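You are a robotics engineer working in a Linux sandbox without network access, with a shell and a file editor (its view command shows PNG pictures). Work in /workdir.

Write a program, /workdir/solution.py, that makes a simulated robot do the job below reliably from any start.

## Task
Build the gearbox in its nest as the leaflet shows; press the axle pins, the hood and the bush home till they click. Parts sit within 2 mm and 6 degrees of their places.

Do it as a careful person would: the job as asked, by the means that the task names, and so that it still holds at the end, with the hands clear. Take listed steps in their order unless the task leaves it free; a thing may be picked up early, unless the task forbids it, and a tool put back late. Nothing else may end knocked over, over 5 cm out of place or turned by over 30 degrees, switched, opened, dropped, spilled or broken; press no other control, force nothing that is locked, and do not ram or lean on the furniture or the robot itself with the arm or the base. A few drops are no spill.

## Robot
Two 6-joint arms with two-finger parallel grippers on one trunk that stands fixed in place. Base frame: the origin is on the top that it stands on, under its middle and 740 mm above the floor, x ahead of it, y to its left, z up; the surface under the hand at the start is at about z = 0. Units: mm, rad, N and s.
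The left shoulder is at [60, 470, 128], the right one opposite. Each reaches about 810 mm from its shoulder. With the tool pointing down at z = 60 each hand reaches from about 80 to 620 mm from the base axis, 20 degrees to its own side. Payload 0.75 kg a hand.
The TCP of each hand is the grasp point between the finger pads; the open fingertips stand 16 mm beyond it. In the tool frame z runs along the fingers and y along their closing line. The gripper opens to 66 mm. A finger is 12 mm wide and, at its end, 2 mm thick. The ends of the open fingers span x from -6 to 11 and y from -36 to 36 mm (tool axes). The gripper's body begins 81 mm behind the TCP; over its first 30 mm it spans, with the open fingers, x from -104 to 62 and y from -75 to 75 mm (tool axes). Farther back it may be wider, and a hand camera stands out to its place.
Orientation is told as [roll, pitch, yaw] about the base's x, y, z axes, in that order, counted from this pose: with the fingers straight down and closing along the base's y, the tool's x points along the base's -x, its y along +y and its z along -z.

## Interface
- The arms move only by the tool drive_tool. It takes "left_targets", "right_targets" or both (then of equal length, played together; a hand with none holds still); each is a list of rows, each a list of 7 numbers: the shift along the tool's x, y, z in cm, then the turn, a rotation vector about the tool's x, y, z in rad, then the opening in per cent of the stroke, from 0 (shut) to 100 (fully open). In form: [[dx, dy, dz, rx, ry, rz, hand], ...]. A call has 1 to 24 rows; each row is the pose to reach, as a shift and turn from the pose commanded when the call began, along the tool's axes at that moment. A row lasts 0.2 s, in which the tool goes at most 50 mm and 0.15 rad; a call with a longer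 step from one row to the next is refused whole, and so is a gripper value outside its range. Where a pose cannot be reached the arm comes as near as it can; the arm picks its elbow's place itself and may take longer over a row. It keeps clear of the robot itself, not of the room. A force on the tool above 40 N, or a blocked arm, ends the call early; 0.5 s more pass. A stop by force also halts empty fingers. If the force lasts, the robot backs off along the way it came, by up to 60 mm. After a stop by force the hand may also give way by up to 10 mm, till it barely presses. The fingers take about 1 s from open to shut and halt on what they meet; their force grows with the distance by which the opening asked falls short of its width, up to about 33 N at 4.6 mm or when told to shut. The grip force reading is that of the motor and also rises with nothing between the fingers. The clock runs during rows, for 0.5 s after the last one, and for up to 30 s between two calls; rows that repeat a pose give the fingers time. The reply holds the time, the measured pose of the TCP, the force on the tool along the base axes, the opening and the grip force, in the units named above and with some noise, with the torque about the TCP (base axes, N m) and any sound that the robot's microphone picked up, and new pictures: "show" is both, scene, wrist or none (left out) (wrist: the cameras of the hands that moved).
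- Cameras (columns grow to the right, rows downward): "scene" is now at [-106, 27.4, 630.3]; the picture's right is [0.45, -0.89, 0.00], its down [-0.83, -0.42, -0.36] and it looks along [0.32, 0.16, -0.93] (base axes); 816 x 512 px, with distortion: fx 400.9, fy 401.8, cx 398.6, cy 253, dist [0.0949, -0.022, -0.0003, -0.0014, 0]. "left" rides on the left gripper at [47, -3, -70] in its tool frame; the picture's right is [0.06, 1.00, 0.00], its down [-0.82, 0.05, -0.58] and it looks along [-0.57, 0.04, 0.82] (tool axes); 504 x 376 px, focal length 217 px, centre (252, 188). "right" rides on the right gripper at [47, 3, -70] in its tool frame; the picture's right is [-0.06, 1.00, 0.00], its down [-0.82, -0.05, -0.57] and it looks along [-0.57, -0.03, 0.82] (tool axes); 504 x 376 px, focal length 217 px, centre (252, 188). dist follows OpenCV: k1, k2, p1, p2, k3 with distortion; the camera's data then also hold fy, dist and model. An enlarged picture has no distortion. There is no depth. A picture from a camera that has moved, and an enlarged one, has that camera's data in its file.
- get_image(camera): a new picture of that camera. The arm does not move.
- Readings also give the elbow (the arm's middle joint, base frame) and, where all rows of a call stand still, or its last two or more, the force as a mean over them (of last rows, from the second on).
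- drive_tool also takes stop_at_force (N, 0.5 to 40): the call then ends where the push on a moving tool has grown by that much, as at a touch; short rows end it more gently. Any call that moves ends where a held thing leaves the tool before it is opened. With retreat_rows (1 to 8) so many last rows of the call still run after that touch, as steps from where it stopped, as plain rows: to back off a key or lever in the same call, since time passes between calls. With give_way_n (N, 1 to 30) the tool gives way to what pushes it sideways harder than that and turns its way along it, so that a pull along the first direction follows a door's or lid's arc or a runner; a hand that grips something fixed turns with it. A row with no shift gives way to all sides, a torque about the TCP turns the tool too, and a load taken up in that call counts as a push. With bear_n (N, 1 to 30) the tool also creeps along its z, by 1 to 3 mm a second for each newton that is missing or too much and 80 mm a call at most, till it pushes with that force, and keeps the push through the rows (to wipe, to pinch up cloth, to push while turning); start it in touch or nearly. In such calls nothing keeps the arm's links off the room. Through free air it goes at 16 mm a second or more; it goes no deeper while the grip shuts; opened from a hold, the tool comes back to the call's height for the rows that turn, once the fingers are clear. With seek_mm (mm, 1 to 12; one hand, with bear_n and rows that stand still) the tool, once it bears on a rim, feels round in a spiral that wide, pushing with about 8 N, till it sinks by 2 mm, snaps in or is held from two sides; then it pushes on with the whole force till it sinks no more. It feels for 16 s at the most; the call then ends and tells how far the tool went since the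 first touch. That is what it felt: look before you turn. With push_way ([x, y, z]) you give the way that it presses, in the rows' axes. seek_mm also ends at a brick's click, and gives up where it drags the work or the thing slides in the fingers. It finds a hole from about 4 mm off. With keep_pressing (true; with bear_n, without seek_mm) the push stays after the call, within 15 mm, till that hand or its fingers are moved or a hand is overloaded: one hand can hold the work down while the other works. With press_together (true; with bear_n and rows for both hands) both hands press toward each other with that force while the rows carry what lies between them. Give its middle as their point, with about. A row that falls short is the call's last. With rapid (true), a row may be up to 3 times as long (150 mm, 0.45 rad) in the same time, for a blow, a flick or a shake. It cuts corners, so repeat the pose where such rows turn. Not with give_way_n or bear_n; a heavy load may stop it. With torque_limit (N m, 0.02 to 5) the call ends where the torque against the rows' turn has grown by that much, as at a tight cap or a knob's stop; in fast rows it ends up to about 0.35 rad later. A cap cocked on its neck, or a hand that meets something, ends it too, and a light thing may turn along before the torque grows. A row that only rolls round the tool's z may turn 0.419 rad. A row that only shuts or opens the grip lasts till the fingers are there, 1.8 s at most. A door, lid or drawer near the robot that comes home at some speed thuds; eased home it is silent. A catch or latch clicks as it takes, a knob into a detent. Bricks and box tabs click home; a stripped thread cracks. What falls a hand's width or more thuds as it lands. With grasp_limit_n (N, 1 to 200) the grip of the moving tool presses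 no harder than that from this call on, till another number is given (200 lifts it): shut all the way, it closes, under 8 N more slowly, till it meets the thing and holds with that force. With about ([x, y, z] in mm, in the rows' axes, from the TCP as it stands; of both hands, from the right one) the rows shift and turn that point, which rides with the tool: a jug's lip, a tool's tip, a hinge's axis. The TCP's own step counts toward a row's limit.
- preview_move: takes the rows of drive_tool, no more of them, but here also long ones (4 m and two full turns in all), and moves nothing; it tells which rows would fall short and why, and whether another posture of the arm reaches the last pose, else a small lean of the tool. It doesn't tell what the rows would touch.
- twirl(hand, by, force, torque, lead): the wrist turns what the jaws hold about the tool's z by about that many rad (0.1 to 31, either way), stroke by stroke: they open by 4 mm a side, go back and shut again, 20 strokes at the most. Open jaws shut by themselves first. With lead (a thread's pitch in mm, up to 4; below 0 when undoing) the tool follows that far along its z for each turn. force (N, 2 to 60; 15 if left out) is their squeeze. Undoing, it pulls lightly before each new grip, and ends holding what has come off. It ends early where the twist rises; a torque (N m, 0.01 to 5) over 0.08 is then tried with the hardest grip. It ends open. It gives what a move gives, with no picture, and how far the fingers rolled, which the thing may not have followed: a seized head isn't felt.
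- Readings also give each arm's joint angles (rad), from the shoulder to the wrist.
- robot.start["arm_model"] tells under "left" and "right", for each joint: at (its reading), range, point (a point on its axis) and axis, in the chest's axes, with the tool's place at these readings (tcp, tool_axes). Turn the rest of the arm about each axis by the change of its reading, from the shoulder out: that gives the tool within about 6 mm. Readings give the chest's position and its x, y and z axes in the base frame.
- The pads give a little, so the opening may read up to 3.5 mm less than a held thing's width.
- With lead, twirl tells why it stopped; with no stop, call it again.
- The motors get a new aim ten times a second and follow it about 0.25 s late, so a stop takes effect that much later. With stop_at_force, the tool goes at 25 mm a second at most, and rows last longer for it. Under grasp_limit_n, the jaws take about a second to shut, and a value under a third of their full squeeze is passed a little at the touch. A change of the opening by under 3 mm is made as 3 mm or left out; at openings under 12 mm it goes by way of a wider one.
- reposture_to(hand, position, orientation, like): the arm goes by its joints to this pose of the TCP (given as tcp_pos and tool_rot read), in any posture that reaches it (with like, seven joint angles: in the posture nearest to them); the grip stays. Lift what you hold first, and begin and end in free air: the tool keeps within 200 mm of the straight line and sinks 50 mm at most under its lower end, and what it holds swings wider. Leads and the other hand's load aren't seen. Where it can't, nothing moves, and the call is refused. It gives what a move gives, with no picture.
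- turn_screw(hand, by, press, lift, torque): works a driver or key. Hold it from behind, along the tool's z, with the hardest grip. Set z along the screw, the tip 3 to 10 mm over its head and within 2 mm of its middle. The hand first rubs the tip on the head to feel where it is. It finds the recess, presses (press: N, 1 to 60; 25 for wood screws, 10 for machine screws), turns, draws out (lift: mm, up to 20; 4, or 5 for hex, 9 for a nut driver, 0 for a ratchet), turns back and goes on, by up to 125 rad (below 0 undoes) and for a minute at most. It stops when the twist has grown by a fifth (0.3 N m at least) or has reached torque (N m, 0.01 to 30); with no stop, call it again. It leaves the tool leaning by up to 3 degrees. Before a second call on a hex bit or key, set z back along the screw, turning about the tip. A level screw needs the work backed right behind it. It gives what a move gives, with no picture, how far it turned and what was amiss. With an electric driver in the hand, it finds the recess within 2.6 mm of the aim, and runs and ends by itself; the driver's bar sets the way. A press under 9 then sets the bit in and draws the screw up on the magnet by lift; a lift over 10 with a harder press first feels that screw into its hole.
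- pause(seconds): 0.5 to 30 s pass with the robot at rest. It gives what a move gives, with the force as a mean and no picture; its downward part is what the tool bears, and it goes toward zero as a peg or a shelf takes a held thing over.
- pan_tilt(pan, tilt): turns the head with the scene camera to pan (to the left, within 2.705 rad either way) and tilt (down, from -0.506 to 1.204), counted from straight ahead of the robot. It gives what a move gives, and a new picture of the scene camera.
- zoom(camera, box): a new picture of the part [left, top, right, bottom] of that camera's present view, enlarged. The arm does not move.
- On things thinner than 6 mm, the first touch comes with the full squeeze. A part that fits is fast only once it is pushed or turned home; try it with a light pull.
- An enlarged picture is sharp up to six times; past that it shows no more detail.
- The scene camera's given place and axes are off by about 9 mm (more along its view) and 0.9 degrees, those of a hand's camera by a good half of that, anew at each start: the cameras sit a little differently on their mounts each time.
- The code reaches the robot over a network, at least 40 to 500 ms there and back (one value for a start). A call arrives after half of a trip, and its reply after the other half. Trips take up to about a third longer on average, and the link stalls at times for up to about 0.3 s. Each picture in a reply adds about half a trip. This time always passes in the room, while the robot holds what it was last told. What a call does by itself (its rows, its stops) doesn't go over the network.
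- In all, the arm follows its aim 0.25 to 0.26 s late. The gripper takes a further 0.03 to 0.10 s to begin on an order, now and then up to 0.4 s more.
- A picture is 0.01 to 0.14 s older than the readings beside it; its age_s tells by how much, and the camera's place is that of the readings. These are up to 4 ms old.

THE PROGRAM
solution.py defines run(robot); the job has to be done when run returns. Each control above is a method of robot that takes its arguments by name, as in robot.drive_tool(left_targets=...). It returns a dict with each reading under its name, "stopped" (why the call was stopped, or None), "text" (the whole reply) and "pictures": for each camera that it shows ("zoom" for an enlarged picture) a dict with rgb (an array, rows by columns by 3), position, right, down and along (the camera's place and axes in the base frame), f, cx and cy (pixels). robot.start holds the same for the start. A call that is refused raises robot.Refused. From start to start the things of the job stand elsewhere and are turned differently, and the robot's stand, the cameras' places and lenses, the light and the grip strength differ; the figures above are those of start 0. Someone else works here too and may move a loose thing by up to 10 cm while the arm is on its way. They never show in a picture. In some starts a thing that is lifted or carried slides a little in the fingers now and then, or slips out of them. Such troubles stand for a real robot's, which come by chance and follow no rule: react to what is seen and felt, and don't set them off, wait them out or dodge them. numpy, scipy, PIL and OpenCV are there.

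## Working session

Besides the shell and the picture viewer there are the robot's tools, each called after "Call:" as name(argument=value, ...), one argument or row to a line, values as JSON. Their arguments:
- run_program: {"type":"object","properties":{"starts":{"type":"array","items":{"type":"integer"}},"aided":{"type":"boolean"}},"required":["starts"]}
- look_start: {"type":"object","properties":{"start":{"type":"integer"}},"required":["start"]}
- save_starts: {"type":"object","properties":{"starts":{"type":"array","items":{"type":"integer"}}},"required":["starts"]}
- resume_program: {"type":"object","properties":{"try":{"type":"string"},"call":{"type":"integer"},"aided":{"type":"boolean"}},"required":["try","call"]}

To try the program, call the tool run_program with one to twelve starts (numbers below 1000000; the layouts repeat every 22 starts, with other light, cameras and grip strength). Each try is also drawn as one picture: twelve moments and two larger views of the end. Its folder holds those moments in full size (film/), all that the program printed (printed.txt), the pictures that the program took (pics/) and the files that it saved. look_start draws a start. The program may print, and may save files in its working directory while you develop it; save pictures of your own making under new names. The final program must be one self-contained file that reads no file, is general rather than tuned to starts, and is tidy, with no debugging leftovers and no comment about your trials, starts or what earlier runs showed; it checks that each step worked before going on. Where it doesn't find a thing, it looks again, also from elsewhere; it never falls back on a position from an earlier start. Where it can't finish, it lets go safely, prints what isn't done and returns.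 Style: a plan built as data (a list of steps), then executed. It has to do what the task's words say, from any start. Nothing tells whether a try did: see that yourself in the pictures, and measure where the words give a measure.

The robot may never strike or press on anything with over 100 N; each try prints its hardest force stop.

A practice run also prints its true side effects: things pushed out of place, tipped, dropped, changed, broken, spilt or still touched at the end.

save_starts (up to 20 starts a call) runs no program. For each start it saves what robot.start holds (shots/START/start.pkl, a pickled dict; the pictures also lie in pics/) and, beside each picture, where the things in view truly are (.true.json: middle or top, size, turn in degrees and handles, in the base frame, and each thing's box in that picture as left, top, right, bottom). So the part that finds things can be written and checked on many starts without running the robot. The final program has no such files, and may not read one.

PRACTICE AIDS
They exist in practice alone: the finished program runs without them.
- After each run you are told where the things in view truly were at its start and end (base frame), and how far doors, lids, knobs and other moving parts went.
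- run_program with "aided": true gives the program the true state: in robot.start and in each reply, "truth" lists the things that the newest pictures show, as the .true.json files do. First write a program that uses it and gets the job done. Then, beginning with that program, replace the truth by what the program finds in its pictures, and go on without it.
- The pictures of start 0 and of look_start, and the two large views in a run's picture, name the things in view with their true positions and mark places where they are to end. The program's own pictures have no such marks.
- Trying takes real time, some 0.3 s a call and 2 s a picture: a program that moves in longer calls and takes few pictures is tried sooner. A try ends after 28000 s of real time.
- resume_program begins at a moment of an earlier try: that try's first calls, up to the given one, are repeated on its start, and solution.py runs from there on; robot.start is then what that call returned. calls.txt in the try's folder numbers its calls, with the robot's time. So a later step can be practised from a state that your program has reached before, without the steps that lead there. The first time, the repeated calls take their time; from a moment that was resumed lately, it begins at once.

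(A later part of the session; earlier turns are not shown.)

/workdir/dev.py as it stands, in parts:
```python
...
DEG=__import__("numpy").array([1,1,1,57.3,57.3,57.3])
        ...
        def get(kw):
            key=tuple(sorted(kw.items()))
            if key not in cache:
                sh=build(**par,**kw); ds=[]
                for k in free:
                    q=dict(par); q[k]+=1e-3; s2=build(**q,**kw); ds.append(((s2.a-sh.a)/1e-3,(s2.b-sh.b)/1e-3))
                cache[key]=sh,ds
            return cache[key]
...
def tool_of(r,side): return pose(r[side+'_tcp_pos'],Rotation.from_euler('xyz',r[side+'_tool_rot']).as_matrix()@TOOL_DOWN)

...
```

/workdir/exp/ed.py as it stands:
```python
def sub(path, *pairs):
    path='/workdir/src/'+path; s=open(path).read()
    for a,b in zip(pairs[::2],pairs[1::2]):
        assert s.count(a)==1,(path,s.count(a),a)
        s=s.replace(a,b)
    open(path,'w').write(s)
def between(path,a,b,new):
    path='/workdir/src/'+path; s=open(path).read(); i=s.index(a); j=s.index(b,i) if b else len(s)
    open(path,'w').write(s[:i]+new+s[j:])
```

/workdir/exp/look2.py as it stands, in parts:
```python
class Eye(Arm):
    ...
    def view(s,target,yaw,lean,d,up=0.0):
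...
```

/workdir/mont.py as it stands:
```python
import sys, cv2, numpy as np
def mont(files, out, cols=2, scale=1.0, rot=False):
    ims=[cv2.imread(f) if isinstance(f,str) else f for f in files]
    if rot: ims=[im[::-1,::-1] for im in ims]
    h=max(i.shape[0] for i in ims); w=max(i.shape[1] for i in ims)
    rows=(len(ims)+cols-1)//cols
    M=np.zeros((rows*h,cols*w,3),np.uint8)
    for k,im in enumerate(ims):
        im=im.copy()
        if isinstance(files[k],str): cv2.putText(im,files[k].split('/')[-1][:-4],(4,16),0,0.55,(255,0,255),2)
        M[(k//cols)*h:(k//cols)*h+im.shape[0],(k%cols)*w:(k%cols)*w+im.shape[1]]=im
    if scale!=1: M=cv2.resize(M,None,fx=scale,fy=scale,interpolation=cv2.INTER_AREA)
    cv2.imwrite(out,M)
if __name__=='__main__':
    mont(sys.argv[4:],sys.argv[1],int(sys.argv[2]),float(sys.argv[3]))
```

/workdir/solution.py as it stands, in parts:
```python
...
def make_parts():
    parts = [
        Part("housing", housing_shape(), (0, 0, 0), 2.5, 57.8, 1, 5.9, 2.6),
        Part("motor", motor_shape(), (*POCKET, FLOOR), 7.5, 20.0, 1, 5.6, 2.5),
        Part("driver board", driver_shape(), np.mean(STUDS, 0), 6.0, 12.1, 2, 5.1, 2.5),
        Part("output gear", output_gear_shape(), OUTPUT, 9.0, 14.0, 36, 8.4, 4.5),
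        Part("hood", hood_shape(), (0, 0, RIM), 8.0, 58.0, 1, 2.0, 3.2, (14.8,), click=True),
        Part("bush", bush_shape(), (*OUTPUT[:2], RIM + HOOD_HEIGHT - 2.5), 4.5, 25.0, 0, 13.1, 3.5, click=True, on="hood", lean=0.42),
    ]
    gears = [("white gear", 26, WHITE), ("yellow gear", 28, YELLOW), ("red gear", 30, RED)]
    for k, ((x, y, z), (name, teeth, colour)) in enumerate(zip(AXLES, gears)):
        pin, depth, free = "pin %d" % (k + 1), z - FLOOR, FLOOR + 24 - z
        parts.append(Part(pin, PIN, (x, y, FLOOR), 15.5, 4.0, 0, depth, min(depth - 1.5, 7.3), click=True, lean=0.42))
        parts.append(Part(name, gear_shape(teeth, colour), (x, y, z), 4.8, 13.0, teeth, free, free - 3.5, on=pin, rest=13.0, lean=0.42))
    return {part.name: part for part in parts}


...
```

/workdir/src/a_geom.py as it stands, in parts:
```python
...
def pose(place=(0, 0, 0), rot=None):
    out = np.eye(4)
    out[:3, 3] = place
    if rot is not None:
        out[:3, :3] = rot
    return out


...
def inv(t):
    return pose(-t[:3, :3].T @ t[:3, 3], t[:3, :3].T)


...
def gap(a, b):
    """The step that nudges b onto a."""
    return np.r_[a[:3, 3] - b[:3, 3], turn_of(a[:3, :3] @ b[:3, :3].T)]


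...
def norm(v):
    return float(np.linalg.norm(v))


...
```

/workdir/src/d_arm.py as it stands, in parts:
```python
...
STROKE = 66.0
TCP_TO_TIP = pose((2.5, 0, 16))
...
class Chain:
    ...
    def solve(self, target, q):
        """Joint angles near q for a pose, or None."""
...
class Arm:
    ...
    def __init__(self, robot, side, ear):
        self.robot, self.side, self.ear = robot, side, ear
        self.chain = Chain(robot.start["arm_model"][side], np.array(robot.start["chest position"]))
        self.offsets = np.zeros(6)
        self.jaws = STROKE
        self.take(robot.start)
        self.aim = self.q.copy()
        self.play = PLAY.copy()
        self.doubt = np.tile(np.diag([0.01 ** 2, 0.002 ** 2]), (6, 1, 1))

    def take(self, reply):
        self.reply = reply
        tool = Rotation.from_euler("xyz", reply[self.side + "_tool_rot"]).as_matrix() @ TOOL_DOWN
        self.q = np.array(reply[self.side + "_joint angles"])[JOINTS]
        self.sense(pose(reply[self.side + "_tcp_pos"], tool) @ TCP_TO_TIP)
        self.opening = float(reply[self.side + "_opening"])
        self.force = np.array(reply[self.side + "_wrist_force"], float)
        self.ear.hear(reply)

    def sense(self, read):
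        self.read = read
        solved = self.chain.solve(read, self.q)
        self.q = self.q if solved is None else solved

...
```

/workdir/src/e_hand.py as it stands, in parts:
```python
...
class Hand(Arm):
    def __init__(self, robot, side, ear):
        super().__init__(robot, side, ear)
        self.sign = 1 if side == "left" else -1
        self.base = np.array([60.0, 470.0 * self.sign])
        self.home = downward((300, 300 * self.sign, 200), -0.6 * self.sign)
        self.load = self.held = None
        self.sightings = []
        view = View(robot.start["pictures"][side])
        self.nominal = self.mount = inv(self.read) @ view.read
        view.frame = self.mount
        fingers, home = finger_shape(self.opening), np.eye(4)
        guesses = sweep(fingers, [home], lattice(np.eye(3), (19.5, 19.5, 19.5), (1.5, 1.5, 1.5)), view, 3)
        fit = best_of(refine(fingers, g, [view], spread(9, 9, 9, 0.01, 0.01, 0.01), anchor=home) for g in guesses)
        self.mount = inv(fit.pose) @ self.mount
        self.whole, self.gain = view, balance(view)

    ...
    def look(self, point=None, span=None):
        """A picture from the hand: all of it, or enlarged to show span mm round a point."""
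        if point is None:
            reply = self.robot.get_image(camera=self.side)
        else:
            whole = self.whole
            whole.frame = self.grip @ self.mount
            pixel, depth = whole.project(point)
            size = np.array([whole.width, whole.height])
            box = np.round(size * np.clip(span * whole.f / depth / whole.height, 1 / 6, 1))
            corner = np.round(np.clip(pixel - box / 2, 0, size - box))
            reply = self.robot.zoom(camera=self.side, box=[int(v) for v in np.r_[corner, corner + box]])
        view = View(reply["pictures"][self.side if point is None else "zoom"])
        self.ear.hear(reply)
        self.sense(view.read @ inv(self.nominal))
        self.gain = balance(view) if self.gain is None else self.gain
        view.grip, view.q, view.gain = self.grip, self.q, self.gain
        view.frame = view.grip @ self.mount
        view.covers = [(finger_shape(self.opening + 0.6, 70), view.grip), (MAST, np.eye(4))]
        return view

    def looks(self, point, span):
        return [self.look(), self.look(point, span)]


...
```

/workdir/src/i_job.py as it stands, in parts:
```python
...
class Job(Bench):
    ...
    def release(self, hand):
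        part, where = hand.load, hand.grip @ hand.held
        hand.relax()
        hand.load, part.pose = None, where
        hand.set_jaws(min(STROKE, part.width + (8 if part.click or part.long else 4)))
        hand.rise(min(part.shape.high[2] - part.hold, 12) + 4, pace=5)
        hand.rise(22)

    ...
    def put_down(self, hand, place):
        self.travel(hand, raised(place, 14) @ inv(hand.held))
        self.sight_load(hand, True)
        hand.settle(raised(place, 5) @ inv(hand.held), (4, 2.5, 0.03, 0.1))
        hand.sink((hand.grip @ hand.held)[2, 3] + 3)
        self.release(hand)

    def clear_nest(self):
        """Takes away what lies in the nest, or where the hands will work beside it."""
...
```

```bash
cd /workdir && cat src/c_models.py; cat exp/trace.py; cat dev.py 2>/dev/null | head -80; cat r; ls exp
```

```text
# ---------------------------------------------------------------- the things of the job

BLACK, GREY, WHITE, BLUE = (30, 30, 32), (135, 139, 145), (215, 213, 206), (36, 70, 112)
YELLOW, RED, BRASS, GREEN = (185, 155, 45), (140, 35, 35), (80, 60, 18), (17, 70, 36)
NAVY, STEEL, PAPER = (25, 55, 90), (95, 102, 100), (175, 170, 155)

# Places in the housing: x from the motor's end to the output, z from its underside.
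FLOOR = 2.5
AXLES = [(-15.15, 8.0, 6.55), (2.2, -1.95, 11.3), (20.8, 8.05, 15.95)]
OUTPUT = (43.05, -1.05, 20.5)
POCKET = (-43.9, -8.95)
STUDS = [(-33.15, 14.6, 7.5), (-55.2, 14.6, 7.5)]
NEST_FLOOR, RIM, HOOD_HEIGHT = 8.0, 9.7, 20.3
LEAFLET_SLOPE, MAST_LEAN = math.radians(60), 0.4


def finger_shape(opening, length=35.0):
    """Both fingers in the grip frame: the tool's axes, with the origin midway between the fingertips."""
    shape = Shape()
    inner = opening / 2 - 0.1
    tip = np.array([(5, inner + 1.6, 0), (-5, inner + 1.6, 0), (-5, inner, 0), (5, inner, 0)])
    root = tip + length * np.array([(0.19, 0.46, -1), (-0.343, 0.46, -1), (-0.343, 0.095, -1), (0.19, 0.104, -1)])
    for side in (1, -1):
        shape.loft([((o * [1, side, 1])[::side], None) for o in (root, tip)], BLACK, mute=(0,), crease=0.9)
    return shape.done()


def wall(shape, corners, section, colour):
    """A wall along corners (x, y, outward x, outward y) with a section of (outward, z) points."""
    levels = [(np.array([(x + d * nx, y + d * ny, z) for d, z in section]), None) for x, y, nx, ny in corners]
    shape.loft(levels, colour, crease=0.9, mute=range(1, len(corners) - 1))


def nest_shape():
    shape = Shape()
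    plate = oblong(183.4, 92.8, 5, 0, -5)
    shape.loft([(plate, 0), (plate, NEST_FLOOR)], GREY)
    section = [(0, NEST_FLOOR), (0, 12), (1.9, 13.9), (6.1, 13.9), (8, 12), (8, NEST_FLOOR)]
    for s in (1, -1):
        corners = [(14, -29.4, 0, -1), (66.4, -29.4, 1, -1), (66.4, 29.4, 1, 1), (14, 29.4, 0, 1)]
        wall(shape, s * np.array(corners), section, BLUE)
    return shape.decal(oblong(70, 10, 0, 0, -44.4), NEST_FLOOR + 0.2, YELLOW).done()


def housing_shape():
    shape = Shape()
    rim = [(0, 0), (0, RIM), (2.85, RIM), (2.85, 11.5), (4.5, 11.5), (4.5, FLOOR)]
    shape.loft([(oblong(132 - 2 * d, 57.8 - 2 * d, max(5 - d, 0.8), steps=3), z) for d, z in rim], BLACK, mute=(2, 3, 4))
    x, y, z = OUTPUT
    shape.lathe([(5.85, FLOOR), (5.85, z - 0.25)], BLACK, x, y, ends=(False, True))
    shape.lathe([(3.03, z - 0.25), (3.03, 26.5), (1.82, 28.9)], STEEL, x, y, ends=(False, True), soft=(1,))
    for x, y, z in AXLES:
        boss = [(4.03, FLOOR), (4.03, z - 1.35), (2.87, z), (2.3, z - 1.35), (2.3, FLOOR)]
        shape.lathe(boss, BLACK, x, y, ends=(False, True), mute=(4,))
    for x, y, z in STUDS:
        shape.lathe([(2.8, FLOOR), (2.8, z), (1.3, z), (1.3, 12.45)], BLACK, x, y, ends=(False, True), sides=16)
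    corners = [(13.7, -5, 1, 0), (13.7, -10.5, 1, -1), (-13.7, -10.5, -1, -1), (-13.7, 10.5, -1, 1), (13.7, 10.5, 1, 1), (13.7, 5, 1, 0)]
    wall(shape, np.array(corners) + [*POCKET, 0, 0], [(1.4, FLOOR), (1.4, 8.25), (0, 7.6), (0, FLOOR)], BLACK)
    half = [(-0.15, -1), (-0.55, 0.5), (-0.55, -1), (-1, -1), (-1, 1), (-0.32, 1)]
    letter = np.array(half[::-1] + [(-u, v) for u, v in half] + [(0, -0.35)])
    return shape.decal(letter * [4.5, 4.4] + [-44.4, -8.7], FLOOR, WHITE).done()


def pin_shape():
    return Shape().lathe([(1.15, 0), (2, 1.45), (2, 22.55), (1.15, 24)], STEEL, sides=16, soft=(1, 2)).done()


def rack_shape():
    shape = Shape()
    outline = oblong(94.3, 20.1, 2.2, steps=2)
    shape.loft([(outline, 0), (outline, 7.8)], WHITE)
    for x in (-35, 0, 35):
        shape.decal(circle(2.26, x, 0, 16), 7.8, BLACK)
    return shape.done()


def wheel(teeth, colour):
    a = (np.arange(teeth)[:, None] + np.array([-0.31, -0.13, 0.13, 0.31])) * 2 * math.pi / teeth
    r = teeth / 2 + np.array([-1.17, 1, 1, -1.17])
    outline = np.c_[(r * np.cos(a)).ravel(), (r * np.sin(a)).ravel()]
    return Shape().loft([(outline, 0), (outline, 3.8)], colour, crease=-1)


def gear_shape(teeth, colour):
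    return wheel(teeth, colour).lathe([(6.6, 3.8), (6.6, 9.8)], colour, edges=False, sides=12).decal(circle(2.24), 9.8, BLACK).done()


def output_gear_shape():
    shape = wheel(36, BRASS).lathe([(7, 3.8), (7, 19), (6.1, 19.9)], BRASS, ends=(False, True))
    return shape.decal(circle(3), 19.9, BLACK).done()


def motor_shape():
    """The origin is under the middle of the can with its cap, and x runs along the worm."""
    shape = Shape()
    shape.loft([(oblong(22 - 2 * d, 20 - 2 * d, 2.2 - d, 2, steps=2), z) for d, z in ((0, 0), (0, 13.1), (2, 15.2))], STEEL)
    shape.loft([(oblong(3.9 - 2 * d, 19.9 - 2 * d, 0, -10.9), z) for d, z in ((0, 0), (0, 13.7), (1.44, 15.1))], NAVY)
    shaft = pose((0, 0, 6.9), np.array([[0, 0, 1], [1, 0, 0], [0, 1, 0.0]]))
    shape.lathe([(0.9, 13), (0.9, 21.4)], STEEL, place=shaft, sides=10, ends=(False, False), mute=(0, 1))
    shape.lathe([(2.9, 21.4), (2.9, 29.4)], BRASS, place=shaft, sides=14)
    return shape.decal(oblong(15, 9, 0, 2.05), 15.45, WHITE).done()


def driver_shape():
    shape = Shape()
    board, plug = oblong(30, 16, 1, steps=2), oblong(12.1, 12.1, 0.7, steps=1)
    shape.loft([(board, 0), (board, 1.4)], GREEN).loft([(plug, 1.4), (plug, 12.6)], WHITE, ends=(False, True))
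    for x in (-11.05, 11.05):
        shape.decal(circle(2, x, 0, 12), 1.4, GREEN)
    return shape.decal(oblong(8.9, 3.9), 12.7, BLACK).done()


def hood_shape():
    shape = Shape()
    sides = ((0, 0), (0, HOOD_HEIGHT - 1), (0.7, HOOD_HEIGHT - 0.3))
    shape.loft([(oblong(132 - 2 * d, 58 - 2 * d, 4.8 - d, steps=3), z) for d, z in sides], GREY, soft=(2,))
    shape.decal(oblong(54.3, 26.1, 0, -18), HOOD_HEIGHT + 0.3, WHITE)
    return shape.decal(circle(9.18, *OUTPUT[:2]), HOOD_HEIGHT - 0.3, BLACK).done()


def bush_shape():
    profile = [(9, 0), (9, 2.5), (12.5, 2.5), (12.5, 10.2), (11.7, 11), (8.1, 11), (7.3, 10.2), (7.3, 1.7)]
    return Shape().lathe(profile, BLUE, ends=(False, False), mute=(0, 1), soft=(4, 5)).done()


def leaflet_shape():
    """The sheet on its easel; the origin is under the middle of its foot, and it leans back along -x."""
    return Shape().loft([(oblong(6, 430, 0, -z / math.tan(LEAFLET_SLOPE)), z) for z in (0, 265)], PAPER).done()


def mast_shape():
    shape = Shape().lathe([(48, 0), (48, 48), (33, 50), (33, 100)], GREY, sides=12)
    return shape.loft([(circle(20, MAST_LEAN * (100 - z), 0, 8), z) for z in (100, 560)], NAVY).done()


NEST, RACK, PIN, LEAFLET, MAST = nest_shape(), rack_shape(), pin_shape(), leaflet_shape(), mast_shape()
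from dev import *
d=sorted(glob.glob('runs/*'+sys.argv[1]))[-1]; side=sys.argv[2]; L=pickle.load(open(d+'/log.pkl','rb')); P=pickle.load(open(d+'/pics.pkl','rb'))
a,b=P[int(sys.argv[3])]['log'],P[int(sys.argv[4])]['log']
byl={p['log']:p for p in P}
def cam(p): m=p['meta']; return pose(m['position'],np.array([m['right'],m['down'],m['along']]).T)
print([k for k in L[a-1]['r']])
for n in range(a-3,b+2):
    e=L[n-1]; r=e['r']
    if side+'_tool_rot' in r:
        T=tool_of(r,side)@TCP_TO_TIP@pose((0,0,15.5)); rows=list(e['args'].values())[0]
        print(n,e['call'][:5],'t',r.get('clock'),T[:3,3].round(1),np.array(r[side+'_joint angles'])[JOINTS]*1e3,np.array(rows[-1][:6])*[10,10,10,1e3,1e3,1e3] if e['call']=='drive_tool' else '')
    elif n in byl:
        print(n,e['call'][:5],'t',r.get('clock'),(byl[n]['grip']@pose((0,0,15.5)))[:3,3].round(1),(byl[n]['q']*1e3).round(1))
import sys, glob, pickle, json, os, time
sys.path.insert(0,'/workdir/exp')
note=mark=note_view=lambda *a:None
DEG=__import__("numpy").array([1,1,1,57.3,57.3,57.3])
for _f in sorted(glob.glob('/workdir/src/*.py')):
    exec(compile(open(_f).read(),_f,'exec'))
from mont import mont
from plot import plot
np.set_printoptions(suppress=True,precision=2,linewidth=170)
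def load_pics(d):
    P=pickle.load(open(d+'/pics.pkl','rb'))
    for p in P:
        if os.path.exists(d+'/'+p['file']): p['view']=View(dict(p['meta'],rgb=cv2.imread(d+'/'+p['file'])[:,:,::-1]))
    return P
def pic(d,n):
    p=pickle.load(open(d+'/pics.pkl','rb'))[n]; v=View(dict(p['meta'],rgb=cv2.imread(d+'/'+p['file'])[:,:,::-1])); v.frame=p['frame']; v.gain=p['gain']; v.grip=p['grip']; v.pan=p['pan']
    if p['grip'] is not None: v.covers=[(finger_shape(p['opening']+0.6,70),v.grip),(MAST,np.eye(4))]
    return v
def load_pic(f):
    m=json.load(open(f[:-4]+'.json')); return View(dict(m,rgb=cv2.imread(f)[:,:,::-1]))
def overlay(view,items,scale=1,gamma=1,crop=None,col=((0,0,255),(0,255,255),(255,0,255),(255,255,0)),pitch=3):
    im=view.rgb[:,:,::-1]
    if gamma!=1: im=(255*(im/255.)**gamma).astype(np.uint8)
    im=cv2.resize(im,None,fx=scale,fy=scale,interpolation=cv2.INTER_CUBIC)
    for k,(sh,T) in enumerate(items):
        e,s=edge_points(sh,T,view,pitch/scale*2,[i for j,i in enumerate(items) if j!=k],most=3000)
        if len(e)==0: continue
        px=view.project(carry(T,sh.a[e]+s[:,None]*(sh.b[e]-sh.a[e])))[0]
        for p in (px+0.5)*scale-0.5: cv2.circle(im,(int(round(p[0]*16)),int(round(p[1]*16))),10,col[k%len(col)],-1,cv2.LINE_AA,4)
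    if crop: im=im[int(crop[1]*scale):int(crop[3]*scale),int(crop[0]*scale):int(crop[2]*scale)]
    return im
def grid(view,crop,scale=4,gamma=1,step=20):
    im=view.rgb[crop[1]:crop[3],crop[0]:crop[2],::-1]
    if gamma!=1: im=(255*(im/255.)**gamma).astype(np.uint8)
    im=cv2.resize(im,None,fx=scale,fy=scale,interpolation=cv2.INTER_CUBIC)
    for u in range((crop[0]//step+1)*step,crop[2],step):
        x=int((u-crop[0]+.5)*scale); cv2.line(im,(x,0),(x,8),(0,0,255)); cv2.putText(im,str(u),(x-12,20),0,0.4,(0,0,255))
    for u in range((crop[1]//step+1)*step,crop[3],step):
        x=int((u-crop[1]+.5)*scale); cv2.line(im,(0,x),(8,x),(0,0,255)); cv2.putText(im,str(u),(10,x+4),0,0.4,(0,0,255))
    return im
def bundle(build,par,free,obs,rounds=(3,2,1.2,0.8,0.8),verbose=True,others=lambda o:()):
    """obs: list of dict(views=[..], T=pose). Fits shape parameters and every pose."""
    par=dict(par)
    for sig in rounds:
        cache={}
        def get(kw):
            key=tuple(sorted(kw.items()))
            if key not in cache:
                sh=build(**par,**kw); ds=[]
                for k in free:
                    q=dict(par); q[k]+=1e-3; s2=build(**q,**kw); ds.append(((s2.a-sh.a)/1e-3,(s2.b-sh.b)/1e-3))
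                cache[key]=sh,ds
            return cache[key]
        n=len(free); H=np.eye(n)*0.5; g=np.zeros(n); keep=[]; sc=[]
        for o in obs:
            Hp=spread(50,50,50,.3,.3,.3); gp=np.zeros(6)
            if 'prior' in o: Hp=o['prior'].copy(); gp=Hp@gap(o['T0'],o['T'])
            B=np.zeros((6,n)); tot=0;cnt=0
            for v in o['views']:
                sh,ds=get(getattr(v,'kw',{}))
                s=sig*(2 if v.f>600 and sig>1 else 1.3 if v.f>600 else 1)
                pr=Probe(sh,o['T'],v,max(4,3*s),others(o),pitch=3,most=1200)
                if not pr.count: continue
                w,m,J,b=pr.match(o['T'],s); w=w/s**2; tot+=b.sum();cnt+=pr.count
                bp=J[:,:3]@o['T'][:3,:3]
                Js=np.array([((da[pr.edge]*(1-pr.share[:,None])+db[pr.edge]*pr.share[:,None])*bp).sum(1) for da,db in ds]).T.reshape(len(w),n)
                Hp+=J.T@(J*w[:,None]); gp+=J.T@(w*m); B+=J.T@(Js*w[:,None]); H+=Js.T@(Js*w[:,None]); g+=Js.T@(w*m)
            Hi=np.linalg.inv(Hp); H-=B.T@Hi@B; g-=B.T@Hi@gp; keep.append((Hi,gp,B)); sc.append(tot/max(cnt,1)); o['score']=sc[-1]
        d=np.linalg.solve(H,g) if n else np.zeros(0)
        for k,x in zip(free,d): par[k]+=x
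        for o,(Hi,gp,B) in zip(obs,keep): o['T']=nudged(o['T'],Hi@(gp-B@d))
    if verbose: print('score',np.round(np.mean(sc),3),' '.join(f'{k}={par[k]:.2f}({s:.2f})' for k,s in zip(free,np.sqrt(np.diag(np.linalg.inv(H))))))
    return par

def tool_of(r,side): return pose(r[side+'_tcp_pos'],Rotation.from_euler('xyz',r[side+'_tool_rot']).as_matrix()@TOOL_DOWN)

def calib(P):
    """give every picture its calibrated frame (zoom pictures share the pose of the full picture's camera)"""
    for p in P:
        p['view'].frame=p['frame']
#!/bin/bash
cd /workdir; PYTHONPATH=/workdir:/workdir/exp:$PYTHONPATH exec python3 "$@"
armerr.py
base.py
boss.py
cal3.py
calls.py
det0.py
det1.py
devlog.py
e1.py
e10.py
e11.py
e12.py
e13.py
e2.py
e3.py
e4.py
e5.py
e6.py
e7.py
e8.py
e9.py
ed.py
fing.py
fing2.py
fing3.py
housing.pkl
housing.py
housing2.pkl
housing3.pkl
housing3.py
kin.py
lag1.py
lag2.py
lag3.py
look.py
look2.py
nest.pkl
nest.py
parts.py
pinlog.py
pins.py
plan0.py
plot.py
q.py
show.py
t.py
trace.py
```

```bash
cd /workdir && ls runs | tail -12; grep -v "search\|other" runs/029_start97/out.txt | sed -n 1,400p | grep -n "touch\|hover\|sunk\|down\|==\|press\|!" | head -70
```

```text
027_start96
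028_start100
028_start102
028_start103
028_start104
028_start95
028_start97
028_start98
028_start99
029_start103
029_start97
029_start98
1:== find the nest call 0 clock 0.0
14:== find the parts call 53 clock 85.6
15:== clear the nest call 53 clock 85.6
29:== set the housing into the nest call 81 clock 140.8
59:  hover [ 0.65  0.99  7.7   0.48 -0.07 -0.2 ] entry 5.9 (0, 0)
62:  sunk [ 0.41  0.32  3.09  0.08  0.05 -0.19] [0.  1.1 2.3]
65:  down [ 0.16  0.61 -0.    0.08  0.06 -0.17] [-0.3 -2.8 12.1]
68:== press the first axle pin home call 131 clock 207.2
95:  hover [-0.48 -1.07  5.55 -0.16 -0.23  0.02] entry 4.05 (0, 0)
98:  sunk [-0.69 -1.68  4.46 -0.17 -0.06  0.13] [-1.1  8.5  7.3]
100:  touch [-0.13 -2.68  4.63] pic 89
121:  hover [ 0.33 -0.85  4.3   0.22 -0.31  0.03] entry 4.05 (0, 0)
124:  sunk [ 0.33 -0.88  4.02  0.33 -0.3   0.03] [-0.3  8.9  7.2]
126:  touch [ 1.11 -2.18  4.68] pic 95
144:  hover [-0.56 -0.03  5.83  0.3   0.11  0.09] entry 4.05 (-0.8, 0)
148:  sunk [-0.09  0.89  1.16  0.81  0.14  0.1 ] [0.2 1.  5.3]
150:  touch [-0.02  0.04  1.74] pic 101
153:  down [-0.27  0.02  1.33  0.7   0.13  0.1 ] [-1.3 10.2  8.8]
154:   ! 243 drive_tool None snap []
155:  press 6 [-0.57 -0.57 -0.3   0.82  0.2  -0.05] [-0.4 -1.7 15.1]
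156:== press the second axle pin home call 247 clock 339.4
179:  hover [-0.31  0.08  8.49  0.42  0.06 -0.02] entry 8.8 (0, 0)
185:  sunk [-0.12  0.16  5.86  0.71  0.09 -0.13] [-0.1  3.1  7.6]
187:  touch [ 0.41 -1.22  6.2 ] pic 113
190:  down [-0.17 -0.82  3.63  0.57  0.16  0.21] [-1.5  4.5 13.9]
191:  press 6 [ 0.34 -2.08  3.5   0.66  0.37  0.22] [ 0.8 -0.7 14.9]
192:  press 11 [ 0.02 -1.64  1.92  0.77  0.41  0.22] [-0.2 -1.3 19.8]
206:  press 6 [0.15 0.14 3.05 0.73 0.03 0.03] [ 0.6 -0.1  8.5]
207:   ! 315 drive_tool None snap []
208:  press 11 [-0.2   0.98  0.09  0.88  0.13  0.21] [  1.  -10.7  22.9]
209:== press the third axle pin home call 317 clock 430.0
232:  hover [ 0.04  0.65 15.36  0.34  0.04 -0.02] entry 13.45 (0, 0)
235:  sunk [-0.62  1.21  9.87  0.79  0.29 -0.14] [-0.9  7.5  2.2]
237:  touch [-0.05 -0.11 10.02] pic 129
241:  down [-0.47  1.22  4.1   1.3   0.36  0.15] [-0.7  8.3 10.2]
242:   ! 359 drive_tool None snap []
243:  press 6 [-0.76  0.12 -0.26  1.51  0.58  0.08] [-0.8  2.7  7.9]
244:== take the hands away call 363 clock 485.4
245:== end call 364 cpu 52.88
```

```bash
cd /workdir && ./r exp/trace.py 029_start97 left 90 95; sed -n 100,127p runs/029_start97/out.txt
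```

```text
['stopped', 'text', 'taken']
192 zoom t None [119.4  -2.   14.3] [1465.3  506.3 1454.7   -6.4 1117.4  -78.5]
193 drive t 274.2 [112.4 -14.5  18. ] [1466.  503. 1456.   -9. 1117.  -77.] [ -5.9    0.98 -14.74  -0.77 -36.44  -5.73]
194 drive t 276.0 [112.6 -17.   26.8] [1466.  487. 1450.   -7. 1119.  -77.] [ -4.15  -0.25 -19.91  -4.2  -40.62  -0.03]
195 get_i t None [120.   -6.3  24.6] [1465.   490.2 1445.3   -5.8 1120.4  -79.2]
196 zoom t None [120.   -6.3  24.7] [1465.   489.9 1445.3   -5.8 1120.4  -79.1]
197 drive t 278.4 [113.6 -15.2  27.5] [1466.  480. 1461.  -10. 1115.  -79.] [ 4.29  0.74  8.44  0.9  22.94  1.28]
198 drive t 279.9 [113.4 -13.7  26.1] [1466.  483. 1461.  -10. 1122.  -79.] [ 1.48 -0.29  4.41  0.36 12.41  0.21]
199 drive t 281.2 [113.6 -13.   24.1] [1466.  487. 1461.  -12. 1124.  -79.] [ 0.42 -0.1   1.27 -0.38  4.03  0.12]
200 drive t 282.6 [114.2 -13.4  23.3] [1466.  489. 1459.  -14. 1122.  -72.] [ 0.05  0.25  0.68 -1.2   0.77 -0.58]
201 drive t 284.0 [113.6 -12.4  21.8] [1466.  492. 1459.  -12. 1124.  -77.] [ 0.1  -0.13  0.23  0.56  1.8   2.28]
202 drive t 285.4 [113.8 -12.8  21.8] [1466.  492. 1459.  -12. 1124.  -77.] [ 2.3  -0.22  9.96  1.69 20.73  0.07]
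203 get_i t None [121.2  -2.1  19.7] [1463.7  496.3 1452.2  -11.1 1124.7  -78.6]
204 zoom t None [121.2  -2.1  19.5] [1463.8  496.6 1452.2  -11.1 1124.8  -78.6]
205 drive t 287.7 [113.3 -10.2  18.9] [1466.  499. 1459.  -12. 1133.  -77.] [ 0.85  0.13 -0.    0.32  4.2  -0.4 ]
206 drive t 289.1 [113.7 -11.6  18.9] [1466.  499. 1457.  -14. 1127.  -77.] [-1.16  0.01 -0.   -0.45 -5.76  0.17]
207 drive t 290.5 [112.6 -12.2  19. ] [1468.  499. 1457.  -14. 1127.  -72.] [-0.04 -0.31 -0.    0.03 -0.06  0.65]
208 drive t 291.9 [112.7 -12.2  18.9] [1468.  499. 1457.  -16. 1126.  -72.] [ 0.3   0.16  0.    0.09  1.41 -0.39]
209 drive t 293.3 [112.7 -12.7  18.7] [1468.  501. 1457.  -14. 1124.  -72.] [ 0.61 -0.06  2.73  0.46  5.67  0.02]
210 drive t 294.7 [113.6 -12.3  18.1] [1466.  501. 1457.  -12. 1126.  -77.] [-0.15  0.24  0.   -0.09 -0.86 -0.48]
211 drive t 296.1 [113.6 -12.2  17.1] [1466.  503. 1457.  -12. 1126.  -75.] [-0.15  0.09  0.   -0.07 -0.8  -0.15]
212 drive t 297.5 [113.5 -12.4  17. ] [1466.  504. 1456.  -12. 1126.  -75.] [-0.   -0.14 -0.    0.02  0.05  0.3 ]
213 drive t 298.9 [113.5 -12.4  16.9] [1466.  504. 1456.  -12. 1126.  -75.] [ 0.53  0.07 -0.    0.2   2.63 -0.23]
214 drive t 300.3 [113.5 -12.4  16.6] [1466.  506. 1454.  -12. 1127.  -75.] [ 1.08 -0.11  4.84  0.82 10.07  0.04]
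215 drive t 301.6 [113.5 -12.4  16.6] [1466.  506. 1454.  -12. 1127.  -75.] [ 0.71 -0.07  3.21  0.54  6.66  0.02]
216 get_i t None [120.8  -1.6  14.5] [1464.   510.7 1446.   -10.3 1129.2  -77.4]
217 zoom t None [120.8  -1.6  14.5] [1464.   510.7 1446.   -10.3 1129.2  -77.4]
218 drive t 303.5 [114.3 -13.4  17.1] [1464.  508. 1449.  -12. 1129.  -79.] [ -5.77   1.4  -15.32  -1.42 -35.03  -2.53]
      settle [ 1.02 -1.03 -4.22 -0.28 -0.21  0.  ]
      settle [ 0.16 -0.84 -1.88 -0.29 -0.01 -0.01]
      settle [-0.08 -0.41 -0.13 -0.31  0.01 -0.06]
  asm 0.53 854 [-0.01 -0.34 -0.41  0.04 -0.08 -0.08]
      settle [-1.06  1.16 -5.72 -0.06  0.11  0.  ] 1
      settle [ 0.1  -1.74 -4.07 -0.61  0.09 -0.02] 1
      settle [-0.32  0.14 -4.27 -0.24  0.23 -0.02] 1
      settle [-0.33  0.47 -3.95 -0.09  0.24 -0.03] 1
      settle [-0.24  0.46 -3.55 -0.04  0.24 -0.03] 1
      settle [-0.25  0.36 -3.27 -0.12  0.24 -0.03] 1
      settle [ 0.42  0.5  -2.68 -0.05  0.26 -0.03] 1
      settle [ 0.54  0.59 -2.   -0.08  0.2  -0.02] 1
  hover [-0.48 -1.07  5.55 -0.16 -0.23  0.02] entry 4.05 (0, 0)
      creep 3.5 1.1 [118.84  -0.52]
      creep 3.5 0.0 [118.85  -0.62]
  sunk [-0.69 -1.68  4.46 -0.17 -0.06  0.13] [-1.1  8.5  7.3]
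  asm 0.48 705 [-0.1  -0.53 -0.99 -0.03 -0.33  0.04]
  touch [-0.13 -2.68  4.63] pic 89
     other -0.16 [-1.29  0.07  3.08 -0.03 -4.42  0.  ]
     other -0.2 [-1.65  0.08  3.34  0.   -5.23 -0.  ]
     other -0.26 [-0.32  0.02  2.83 -0.03 -2.42  0.  ]
  held 0.73 78 [ 0.01  0.01  0.   -0.04  0.04 -0.  ] pic 91
  asm 0.54 888 [ 0.12 -0.16 -0.22  0.01 -0.24 -0.04]
      settle [ 0.04  5.13  0.8   0.32 -0.15  0.01]
      settle [-0.21  1.92  0.48  0.15  0.06  0.09]
      settle [-0.21  1.92 -5.02  0.15  0.06  0.01]
      settle [-0.01  0.57 -3.74 -0.21  0.06  0.01]
      settle [-0.28  0.29 -1.8  -0.27  0.13  0.12]
```

```bash
cd /workdir && cat > exp/trace2.py <<'E'
from dev import *
for d in sys.argv[1:]:
    d=sorted(glob.glob('runs/*'+d))[-1]; L=pickle.load(open(d+'/log.pkl','rb')); P=pickle.load(open(d+'/pics.pkl','rb'))
    def cam(p): m=p['meta']; return pose(m['position'],Rotation.from_matrix(np.array([m['right'],m['down'],m['along']]).T).as_matrix())
    for side in ('left','right'):
        rows=[]
        for i,p in enumerate(P):
            if p.get('side')!=side: continue
            n=p['log']; e=L[n-2]
            if e['call']!='drive_tool' : continue
            rows.append((i,inv(tool_of(e['r'],side)@TCP_TO_TIP)@cam(p),tool_of(e['r'],side)@TCP_TO_TIP,cam(p)))
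        if not rows: continue
        M=rows[0][1]
        g=np.array([gap(c@inv(M),t) for i,_,t,c in rows]); g-=0
        loc=np.array([gap(inv(t)@c@inv(M),np.eye(4)) for i,_,t,c in rows])*DEG
        print(d,side,len(rows),'median',np.median(loc,0),'std',loc.std(0))
        loc-=np.median(loc,0)
        for (i,*_),l in zip(rows,loc):
            if norm(l[:3])>0.6: print('   pic',i,l)
E
./r exp/trace2.py 029_start97 029_start98
```

```text
runs/029_start97 left 34 median [-0.05  0.09  0.15 -0.07 -0.04  0.  ] std [0.34 0.31 0.19 0.05 0.03 0.04]
   pic 26 [ 0.17  1.03  0.03 -0.1  -0.03 -0.04]
   pic 28 [ 0.81 -0.84 -0.15  0.03 -0.01  0.01]
   pic 42 [ 1.64 -0.63  0.33 -0.04  0.06 -0.01]
runs/029_start97 right 10 median [ 0.22 -0.07  0.24  0.04  0.03  0.07] std [0.22 0.41 0.19 0.06 0.03 0.05]
   pic 38 [ 0.02 -0.8   0.2   0.09  0.01  0.03]
   pic 48 [-0.31 -0.71 -0.06  0.14  0.02  0.07]
   pic 50 [-0.02 -0.81  0.06  0.06 -0.01 -0.  ]
runs/029_start98 left 26 median [-0.21  0.06 -0.21  0.07  0.02 -0.05] std [0.23 0.32 0.15 0.06 0.04 0.04]
   pic 24 [-0.17 -0.98 -0.12 -0.01 -0.03  0.01]
   pic 26 [-0.64  0.49 -0.15 -0.04 -0.06  0.01]
   pic 28 [ 0.22 -0.42 -0.44  0.03  0.08  0.03]
   pic 40 [-0.   -0.83  0.07 -0.    0.07  0.08]
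   pic 42 [-0.6   0.12 -0.05 -0.23 -0.05  0.03]
runs/029_start98 right 10 median [ 0.2  -0.04  0.1  -0.04  0.06 -0.06] std [0.22 0.32 0.25 0.06 0.03 0.07]
   pic 36 [ 0.11  0.25  0.65  0.03 -0.04 -0.04]
   pic 48 [ 0.03  0.74  0.01 -0.12  0.02 -0.03]
```

Call:
save_starts(
  starts=[97,98,103],
)

```text
shots/97: start.pkl, pics/000_scene.true.json, pics/000_right.true.json, pics/000_left.true.json
shots/98: start.pkl, pics/000_scene.true.json, pics/000_right.true.json, pics/000_left.true.json
shots/103: start.pkl, pics/000_scene.true.json, pics/000_right.true.json, pics/000_left.true.json
```

```bash
cd /workdir && cat > exp/trace3.py <<'E'
from dev import *
def cam(m): return pose(m['position'],Rotation.from_matrix(np.array([m['right'],m['down'],m['along']]).T).as_matrix())
for s in sys.argv[1:]:
    d=sorted(glob.glob('runs/*start'+s))[-1]; L=pickle.load(open(d+'/log.pkl','rb')); P=pickle.load(open(d+'/pics.pkl','rb'))
    S=pickle.load(open(f'shots/{s}/start.pkl','rb'))
    for k,side in enumerate(('left','right')):
        nom=inv(tool_of(S,side)@TCP_TO_TIP)@cam(S['pictures'][side])
        print(s,side,'start pic same',gap(cam(S['pictures'][side]),cam(P[k]['meta']))*DEG, S[side+'_tcp_pos'],S[side+'_tool_rot'],'nom',nom[:3,3])
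        g=[]
        for i,p in enumerate(P):
            if p.get('side')!=side or L[p['log']-2]['call']!='drive_tool': continue
            t=tool_of(L[p['log']-2]['r'],side)@TCP_TO_TIP
            g.append(gap(inv(t)@cam(p['meta'])@inv(nom),np.eye(4))*DEG)
        print('    picture grip minus reply grip: median',np.median(g,0),'std',np.std(g,0))
E
./r exp/trace3.py 97 98 103; ./r - <<'E'
import pickle
L=pickle.load(open('runs/029_start97/log.pkl','rb'))
print(L[214]['r']); print(L[215]['r'])
E
```

```text
97 left start pic same [0. 0. 0. 0. 0. 0.] [297.9, 392.6, 303.9] [0.003, 0.005, 0.0] nom [ 44.85  -3.99 -85.88]
    picture grip minus reply grip: median [-1.26  0.69 -0.03  0.08 -0.09 -0.07] std [0.34 0.31 0.19 0.05 0.03 0.04]
97 right start pic same [0. 0. 0. 0. 0. 0.] [289.2, -17.2, 210.2] [-0.012, 0.007, 0.003] nom [ 45.08   2.61 -85.3 ]
    picture grip minus reply grip: median [ 0.05  0.72 -0.02 -0.06 -0.06 -0.01] std [0.22 0.41 0.19 0.06 0.03 0.05]
98 left start pic same [0. 0. 0. 0. 0. 0.] [353.5, 351.3, 311.5] [0.004, 0.007, -0.002] nom [ 44.99  -2.11 -85.98]
    picture grip minus reply grip: median [ 0.53 -0.59  0.    0.02  0.05  0.01] std [0.23 0.32 0.15 0.06 0.04 0.04]
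98 right start pic same [0. 0. 0. 0. 0. 0.] [395.9, -469.8, 204.1] [-0.003, 0.012, 0.0] nom [ 44.54   3.29 -85.55]
    picture grip minus reply grip: median [ 0.16 -0.64  0.06  0.05  0.06 -0.06] std [0.22 0.32 0.25 0.06 0.03 0.07]
103 left start pic same [0. 0. 0. 0. 0. 0.] [330.9, 126.7, 211.8] [0.009, 0.007, -0.001] nom [ 45.19  -1.82 -85.99]
    picture grip minus reply grip: median [ 0.68 -1.02  0.13  0.01  0.13  0.01] std [0.25 0.36 0.34 0.05 0.09 0.04]
103 right start pic same [0. 0. 0. 0. 0. 0.] [313.7, -165.5, 286.3] [-0.009, 0.007, 0.002] nom [ 44.58   3.57 -85.41]
    picture grip minus reply grip: median [-0.33 -1.09  0.07  0.17 -0.01 -0.01] std [0.25 0.47 0.16 0.05 0.04 0.04]
{'stopped': None, 'text': "clock: 301.6\nleft_tcp_pos: [113.0, -13.2, 48.2]\nleft_tool_rot: [0.016, -0.054, -1.546]\nleft_wrist_force: [-0.3, 8.9, 7.2]\nleft_torque: [-0.02, 0.0, -0.01]\nleft_opening: 2.7\nleft_finger_force: 33.6\nleft_joint angles: [1.466, 0.506, 0.0, 1.454, -0.012, 1.127, -0.075]\nleft_elbow: [81.0, 273.0, 360.9]\nright_tcp_pos: [295.3, -297.6, 222.8]\nright_tool_rot: [0.079, -0.007, 0.574]\nright_wrist_force: [0.3, 0.4, 0.4]\nright_torque: [-0.01, -0.01, 0.01]\nright_opening: 66.0\nright_finger_force: 0.2\nright_joint angles: [0.578, -0.229, 0.0, 1.838, 0.08, 1.524, -0.002]\nright_elbow: [52.0, -475.0, 433.8]\nleft joints allow a turn about the tool's z of: [1.396, -3.142]\nchest position: [0.0, 0.2, 128.0]\nchest axes: [[1.0, 0.0, 0.0], [0.0, 1.0, 0.0], [0.0, 0.0, 1.0]]\nhead pan, tilt: [-0.55, 1.199]", 'clock': 301.6, 'left_tcp_pos': [113.0, -13.2, 48.2], 'left_tool_rot': [0.016, -0.054, -1.546], 'left_wrist_force': [-0.3, 8.9, 7.2], 'left_torque': [-0.02, 0.0, -0.01], 'left_opening': 2.7, 'left_finger_force': 33.6, 'left_joint angles': [1.466, 0.506, 0.0, 1.454, -0.012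, 1.127, -0.075], 'left_elbow': [81.0, 273.0, 360.9], 'right_tcp_pos': [295.3, -297.6, 222.8], 'right_tool_rot': [0.079, -0.007, 0.574], 'right_wrist_force': [0.3, 0.4, 0.4], 'right_torque': [-0.01, -0.01, 0.01], 'right_opening': 66.0, 'right_finger_force': 0.2, 'right_joint angles': [0.578, -0.229, 0.0, 1.838, 0.08, 1.524, -0.002], 'right_elbow': [52.0, -475.0, 433.8], "left joints allow a turn about the tool's z of": [1.396, -3.142], 'chest position': [0.0, 0.2, 128.0], 'chest axes': [[1.0, 0.0, 0.0], [0.0, 1.0, 0.0], [0.0, 0.0, 1.0]], 'head pan, tilt': [-0.55, 1.199]}
{'stopped': None, 'text': 'taken', 'taken': ''}
```

```bash
cd /workdir && cat > exp/trace4.py <<'E'
from dev import *
def cam(m): return pose(m['position'],Rotation.from_matrix(np.array([m['right'],m['down'],m['along']]).T).as_matrix())
for s in sys.argv[1:]:
    d=sorted(glob.glob('runs/*'+s))[-1]; L=pickle.load(open(d+'/log.pkl','rb')); P=pickle.load(open(d+'/pics.pkl','rb'))
    for k,side in enumerate(('left','right')):
        A=[];y=[];ids=[]
        for i,p in enumerate(P):
            if p.get('side')!=side or L[p['log']-2]['call']!='drive_tool': continue
            t=tool_of(L[p['log']-2]['r'],side)@TCP_TO_TIP; c=cam(p['meta'])
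            Rm=c[:3,:3] 
            A.append(np.c_[np.eye(3),t[:3,:3]]); y.append(c[:3,3]-t[:3,3]); ids.append(i)
        A=np.vstack(A); y=np.concatenate(y)
        x0=np.linalg.lstsq(A[:,3:],y,rcond=None)[0]; r0=(y-A[:,3:]@x0).reshape(-1,3)
        x=np.linalg.solve(A.T@A+np.diag([1e-3,1e-3,1e-1,0,0,0]),A.T@y); r=(y-A@x).reshape(-1,3)
        print(d,side,len(ids),'tool only',x0,r0.std(0),'| with base',x,r.std(0))
        if s==sys.argv[1]: print(np.c_[ids,r0,r][:14])
E
./r exp/trace4.py 028_start97 028_start103 028_start100
```

```text
runs/028_start97 left 75 tool only [ 43.81  -3.1  -85.84] [0.42 0.3  0.26] | with base [ -0.33  -1.03   0.29  44.76  -2.87 -85.61] [0.18 0.19 0.25]
[[22.   -0.08 -0.09 -0.03  0.03 -0.01 -0.11]
 [24.    0.    0.02 -0.03  0.1   0.12 -0.05]
 [26.    0.43 -0.62 -0.26 -0.12  0.01 -0.31]
 [28.   -1.3  -0.37 -0.14 -0.24  0.05 -0.16]
 [30.    0.16 -0.4  -0.34  0.14 -0.07 -0.02]
 [42.   -1.45 -0.74  0.53 -0.15  0.12  0.31]
 [44.   -0.24 -0.04 -0.01 -0.    0.04 -0.  ]
 [46.   -0.11 -0.08  0.09  0.01  0.02  0.07]
 [78.    0.49 -0.34  0.32  0.57 -0.24  0.29]
 [80.    0.06 -0.33 -0.05  0.15 -0.23 -0.06]
 [82.    0.08 -0.38 -0.05  0.16 -0.27 -0.06]
 [84.   -0.05  0.03  0.23  0.07  0.12  0.21]
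 [86.    0.06 -0.17  0.01  0.18 -0.07  0.  ]
 [88.   -0.23 -0.05  0.07 -0.11  0.05  0.07]]
runs/028_start97 right 34 tool only [ 45.13   2.89 -85.21] [0.27 0.32 0.19] | with base [ -0.47  -0.44  -0.56  44.7    2.91 -85.79] [0.16 0.18 0.19]
[[ 32.    -0.69   0.14   0.29  -0.19   0.14   0.29]
 [ 34.    -0.52  -0.08  -0.33  -0.08  -0.07  -0.34]
 [ 36.    -0.78   0.01   0.14   0.     0.19   0.11]
 [ 38.    -0.17  -0.01  -0.22  -0.11   0.23  -0.21]
 [ 40.    -0.31  -0.34   0.18   0.17  -0.06   0.04]
 [ 48.     0.17  -0.45   0.07   0.23   0.16   0.07]
 [ 50.    -0.13  -0.86  -0.15  -0.08  -0.25  -0.14]
 [ 52.    -0.36  -0.09   0.27   0.09  -0.09   0.26]
 [ 54.    -0.33  -0.29  -0.05   0.12  -0.27  -0.07]
 [ 56.    -0.5   -0.01  -0.03  -0.06  -0.    -0.05]
 [136.    -0.22  -0.05  -0.18  -0.16  -0.09   0.04]
 [138.    -0.12   0.33  -0.23  -0.     0.23   0.02]
 [140.    -0.54   0.3    0.11  -0.08   0.11   0.33]
 [142.    -0.35   0.39  -0.33   0.12   0.21  -0.12]]
runs/028_start103 left 56 tool only [ 45.59  -2.92 -85.92] [0.34 0.35 0.25] | with base [ -0.32   0.93   0.22  44.73  -2.82 -85.7 ] [0.16 0.2  0.25]
runs/028_start103 right 24 tool only [ 44.41   2.97 -85.34] [0.25 0.25 0.19] | with base [  0.17   0.47  -0.78  44.72   2.9  -86.14] [0.2  0.12 0.19]
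runs/028_start100 left 68 tool only [ 44.5   -3.63 -85.95] [0.31 0.4  0.16] | with base [ -0.93  -0.42  -0.36  44.72  -2.77 -86.28] [0.16 0.18 0.15]
runs/028_start100 right 23 tool only [ 44.87   3.04 -85.32] [0.25 0.19 0.18] | with base [ -0.5    0.11  -0.86  44.83   2.83 -86.21] [0.14 0.15 0.16]
```

```bash
cd /workdir && cat > /tmp/p.py <<'E'
from ed import *
sub('src/d_arm.py','''        self.offsets = np.zeros(6)
        self.jaws = STROKE
''','''        self.offsets, self.bias = np.zeros(6), np.zeros(6)
        self.jaws = STROKE
''','''        self.sense(pose(reply[self.side + "_tcp_pos"], tool) @ TCP_TO_TIP)
''','''        self.told = pose(reply[self.side + "_tcp_pos"], tool) @ TCP_TO_TIP
        self.sense(pose(self.told[:3, 3] + self.bias[:3] + tool @ self.bias[3:], tool))
''','''        self.read = read
        solved''','''        solved''')
sub('src/e_hand.py','''        self.nominal = self.mount = inv(self.read) @ view.read
''','''        self.nominal = self.mount = inv(self.told) @ view.read
        self.pairs = [(0.2 * np.eye(6), np.zeros(6))]
''','''        self.sense(view.read @ inv(self.nominal))
''','''        self.reconcile(view.read @ inv(self.nominal))
''','''    def looks(self''','''    def reconcile(self, read):
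        """Takes the pose that came with a picture, and learns how far the readings of the TCP lie off such poses."""
        self.pairs.append((np.c_[np.eye(3), read[:3, :3]], read[:3, 3] - self.told[:3, 3]))
        self.bias = np.linalg.lstsq(*(np.concatenate(column) for column in zip(*self.pairs)), rcond=None)[0]
        self.sense(read)

    def looks(self''')
sub('src/f_parts.py','min(depth - 1.5, 7.3)','0.75 * depth - 0.5')
sub('src/i_job.py','''        self.release(hand)
        part.placed = True
''','''        self.release(hand)
        part.placed, part.clicked = True, part.click and self.ear.clicks > clicks
''')
E
./r /tmp/p.py; grep -n "\.read\b" src/*.py; grep -n "SETBACK" -B4 runs/028_start103/out.txt | grep -v "settle" | cut -c1-170; grep -n SETBACK runs/028*/out.txt runs/027*/out.txt | cut -c1-150
```

```text
src/a_geom.py:222:        self.read = pose(picture["position"], Rotation.from_matrix(axes).as_matrix())
src/a_geom.py:223:        self.frame = self.read
src/d_arm.py:97:        self.read = read
src/e_hand.py:28:        self.nominal = self.mount = inv(self.read) @ view.read
src/e_hand.py:62:        self.sense(view.read @ inv(self.nominal))
src/e_head.py:42:            top.frame = top.camera @ self.slants[min(self.slants, key=lambda p: abs(p - pan))] @ inv(top.camera) @ top.read
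src/e_head.py:50:        view.frame = fix @ view.read
279-      creep 2.74 0.0 [133.89  21.94]
280-  down [ 0.67 -0.74 -0.27  1.41  0.04 -0.01] [-1.4  9.2 13.4]
281-== press the third axle pin home call 325 clock 480.7
282-  plan left 0.01 pitch 0.0 shift [0. 0.] twist [-5.86  7.18]
283:SETBACK the rack of pins is not where it was
284-  search rack of pins [0.94 0.94] [197.23 223.55   3.34] 73.72 0.55
285-  plan left 0.01 pitch 0.0 shift [0. 0.] twist [-5.89  7.18]
286:SETBACK the rack of pins is not where it was
runs/028_start100/out.txt:45:SETBACK the output gear has moved
runs/028_start100/out.txt:51:SETBACK the output gear has moved
runs/028_start100/out.txt:375:SETBACK the driver board has moved
runs/028_start100/out.txt:378:SETBACK the driver board is not where it was
runs/028_start103/out.txt:283:SETBACK the rack of pins is not where it was
runs/028_start103/out.txt:286:SETBACK the rack of pins is not where it was
runs/028_start104/out.txt:453:SETBACK the red gear slipped out of the fingers
runs/028_start104/out.txt:459:SETBACK the red gear is not where it was
runs/028_start104/out.txt:465:SETBACK the red gear is not where it was
runs/028_start104/out.txt:471:SETBACK the red gear is not where it was
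runs/028_start104/out.txt:477:SETBACK the red gear is not where it was
runs/028_start97/out.txt:357:SETBACK the right hand was stopped on its way
runs/028_start97/out.txt:396:SETBACK the driver board has moved
runs/028_start97/out.txt:399:SETBACK the driver board is not where it was
runs/028_start98/out.txt:169:SETBACK the pin 2 is not in its seat
runs/028_start98/out.txt:218:SETBACK no pin is left in the rack
runs/028_start98/out.txt:219:SETBACK no pin is left in the rack
runs/028_start98/out.txt:220:SETBACK no pin is left in the rack
runs/028_start98/out.txt:221:SETBACK no pin is left in the rack
runs/028_start98/out.txt:222:SETBACK no pin is left in the rack
runs/028_start99/out.txt:36:SETBACK the housing slipped out of the fingers
runs/028_start99/out.txt:176:SETBACK the rack of pins is not where it was
runs/027_start101/out.txt:29:SETBACK the output gear is not where it was
runs/027_start101/out.txt:172:SETBACK the pin 2 is not in its seat
runs/027_start101/out.txt:227:SETBACK no pin is left in the rack
runs/027_start101/out.txt:228:SETBACK no pin is left in the rack
runs/027_start101/out.txt:229:SETBACK no pin is left in the rack
runs/027_start101/out.txt:230:SETBACK no pin is left in the rack
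runs/027_start101/out.txt:231:SETBACK no pin is left in the rack
runs/027_start93/out.txt:216:SETBACK the motor is not where it was
runs/027_start94/out.txt:205:SETBACK the right hand was stopped on its wayTraceback (most recent call last):
  File "/tmp/p.py", line 2, in <module>
    sub('src/d_arm.py','''        self.offsets = np.zeros(6)
    ~~~^^^^^^^^^^^^^^^^^^^^^^^^^^^^^^^^^^^^^^^^^^^^^^^^^^^^^
            self.jaws = STROKE
            ^^^^^^^^^^^^^^^^^^
    ...<5 lines>...
    ''','''        self.read = read
    ^^^^^^^^^^^^^^^^^^^^^^^^^^^^^^^
            solved''','''        solved''')
            ^^^^^^^^^^^^^^^^^^^^^^^^^^^^^^^
  File "/workdir/exp/ed.py", line 2, in sub
    path='/workdir/src/'+path; s=open(path).read()
                                 ~~~~^^^^^^
FileNotFoundError: [Errno 2] No such file or directory: '/workdir/src/src/d_arm.py'
```

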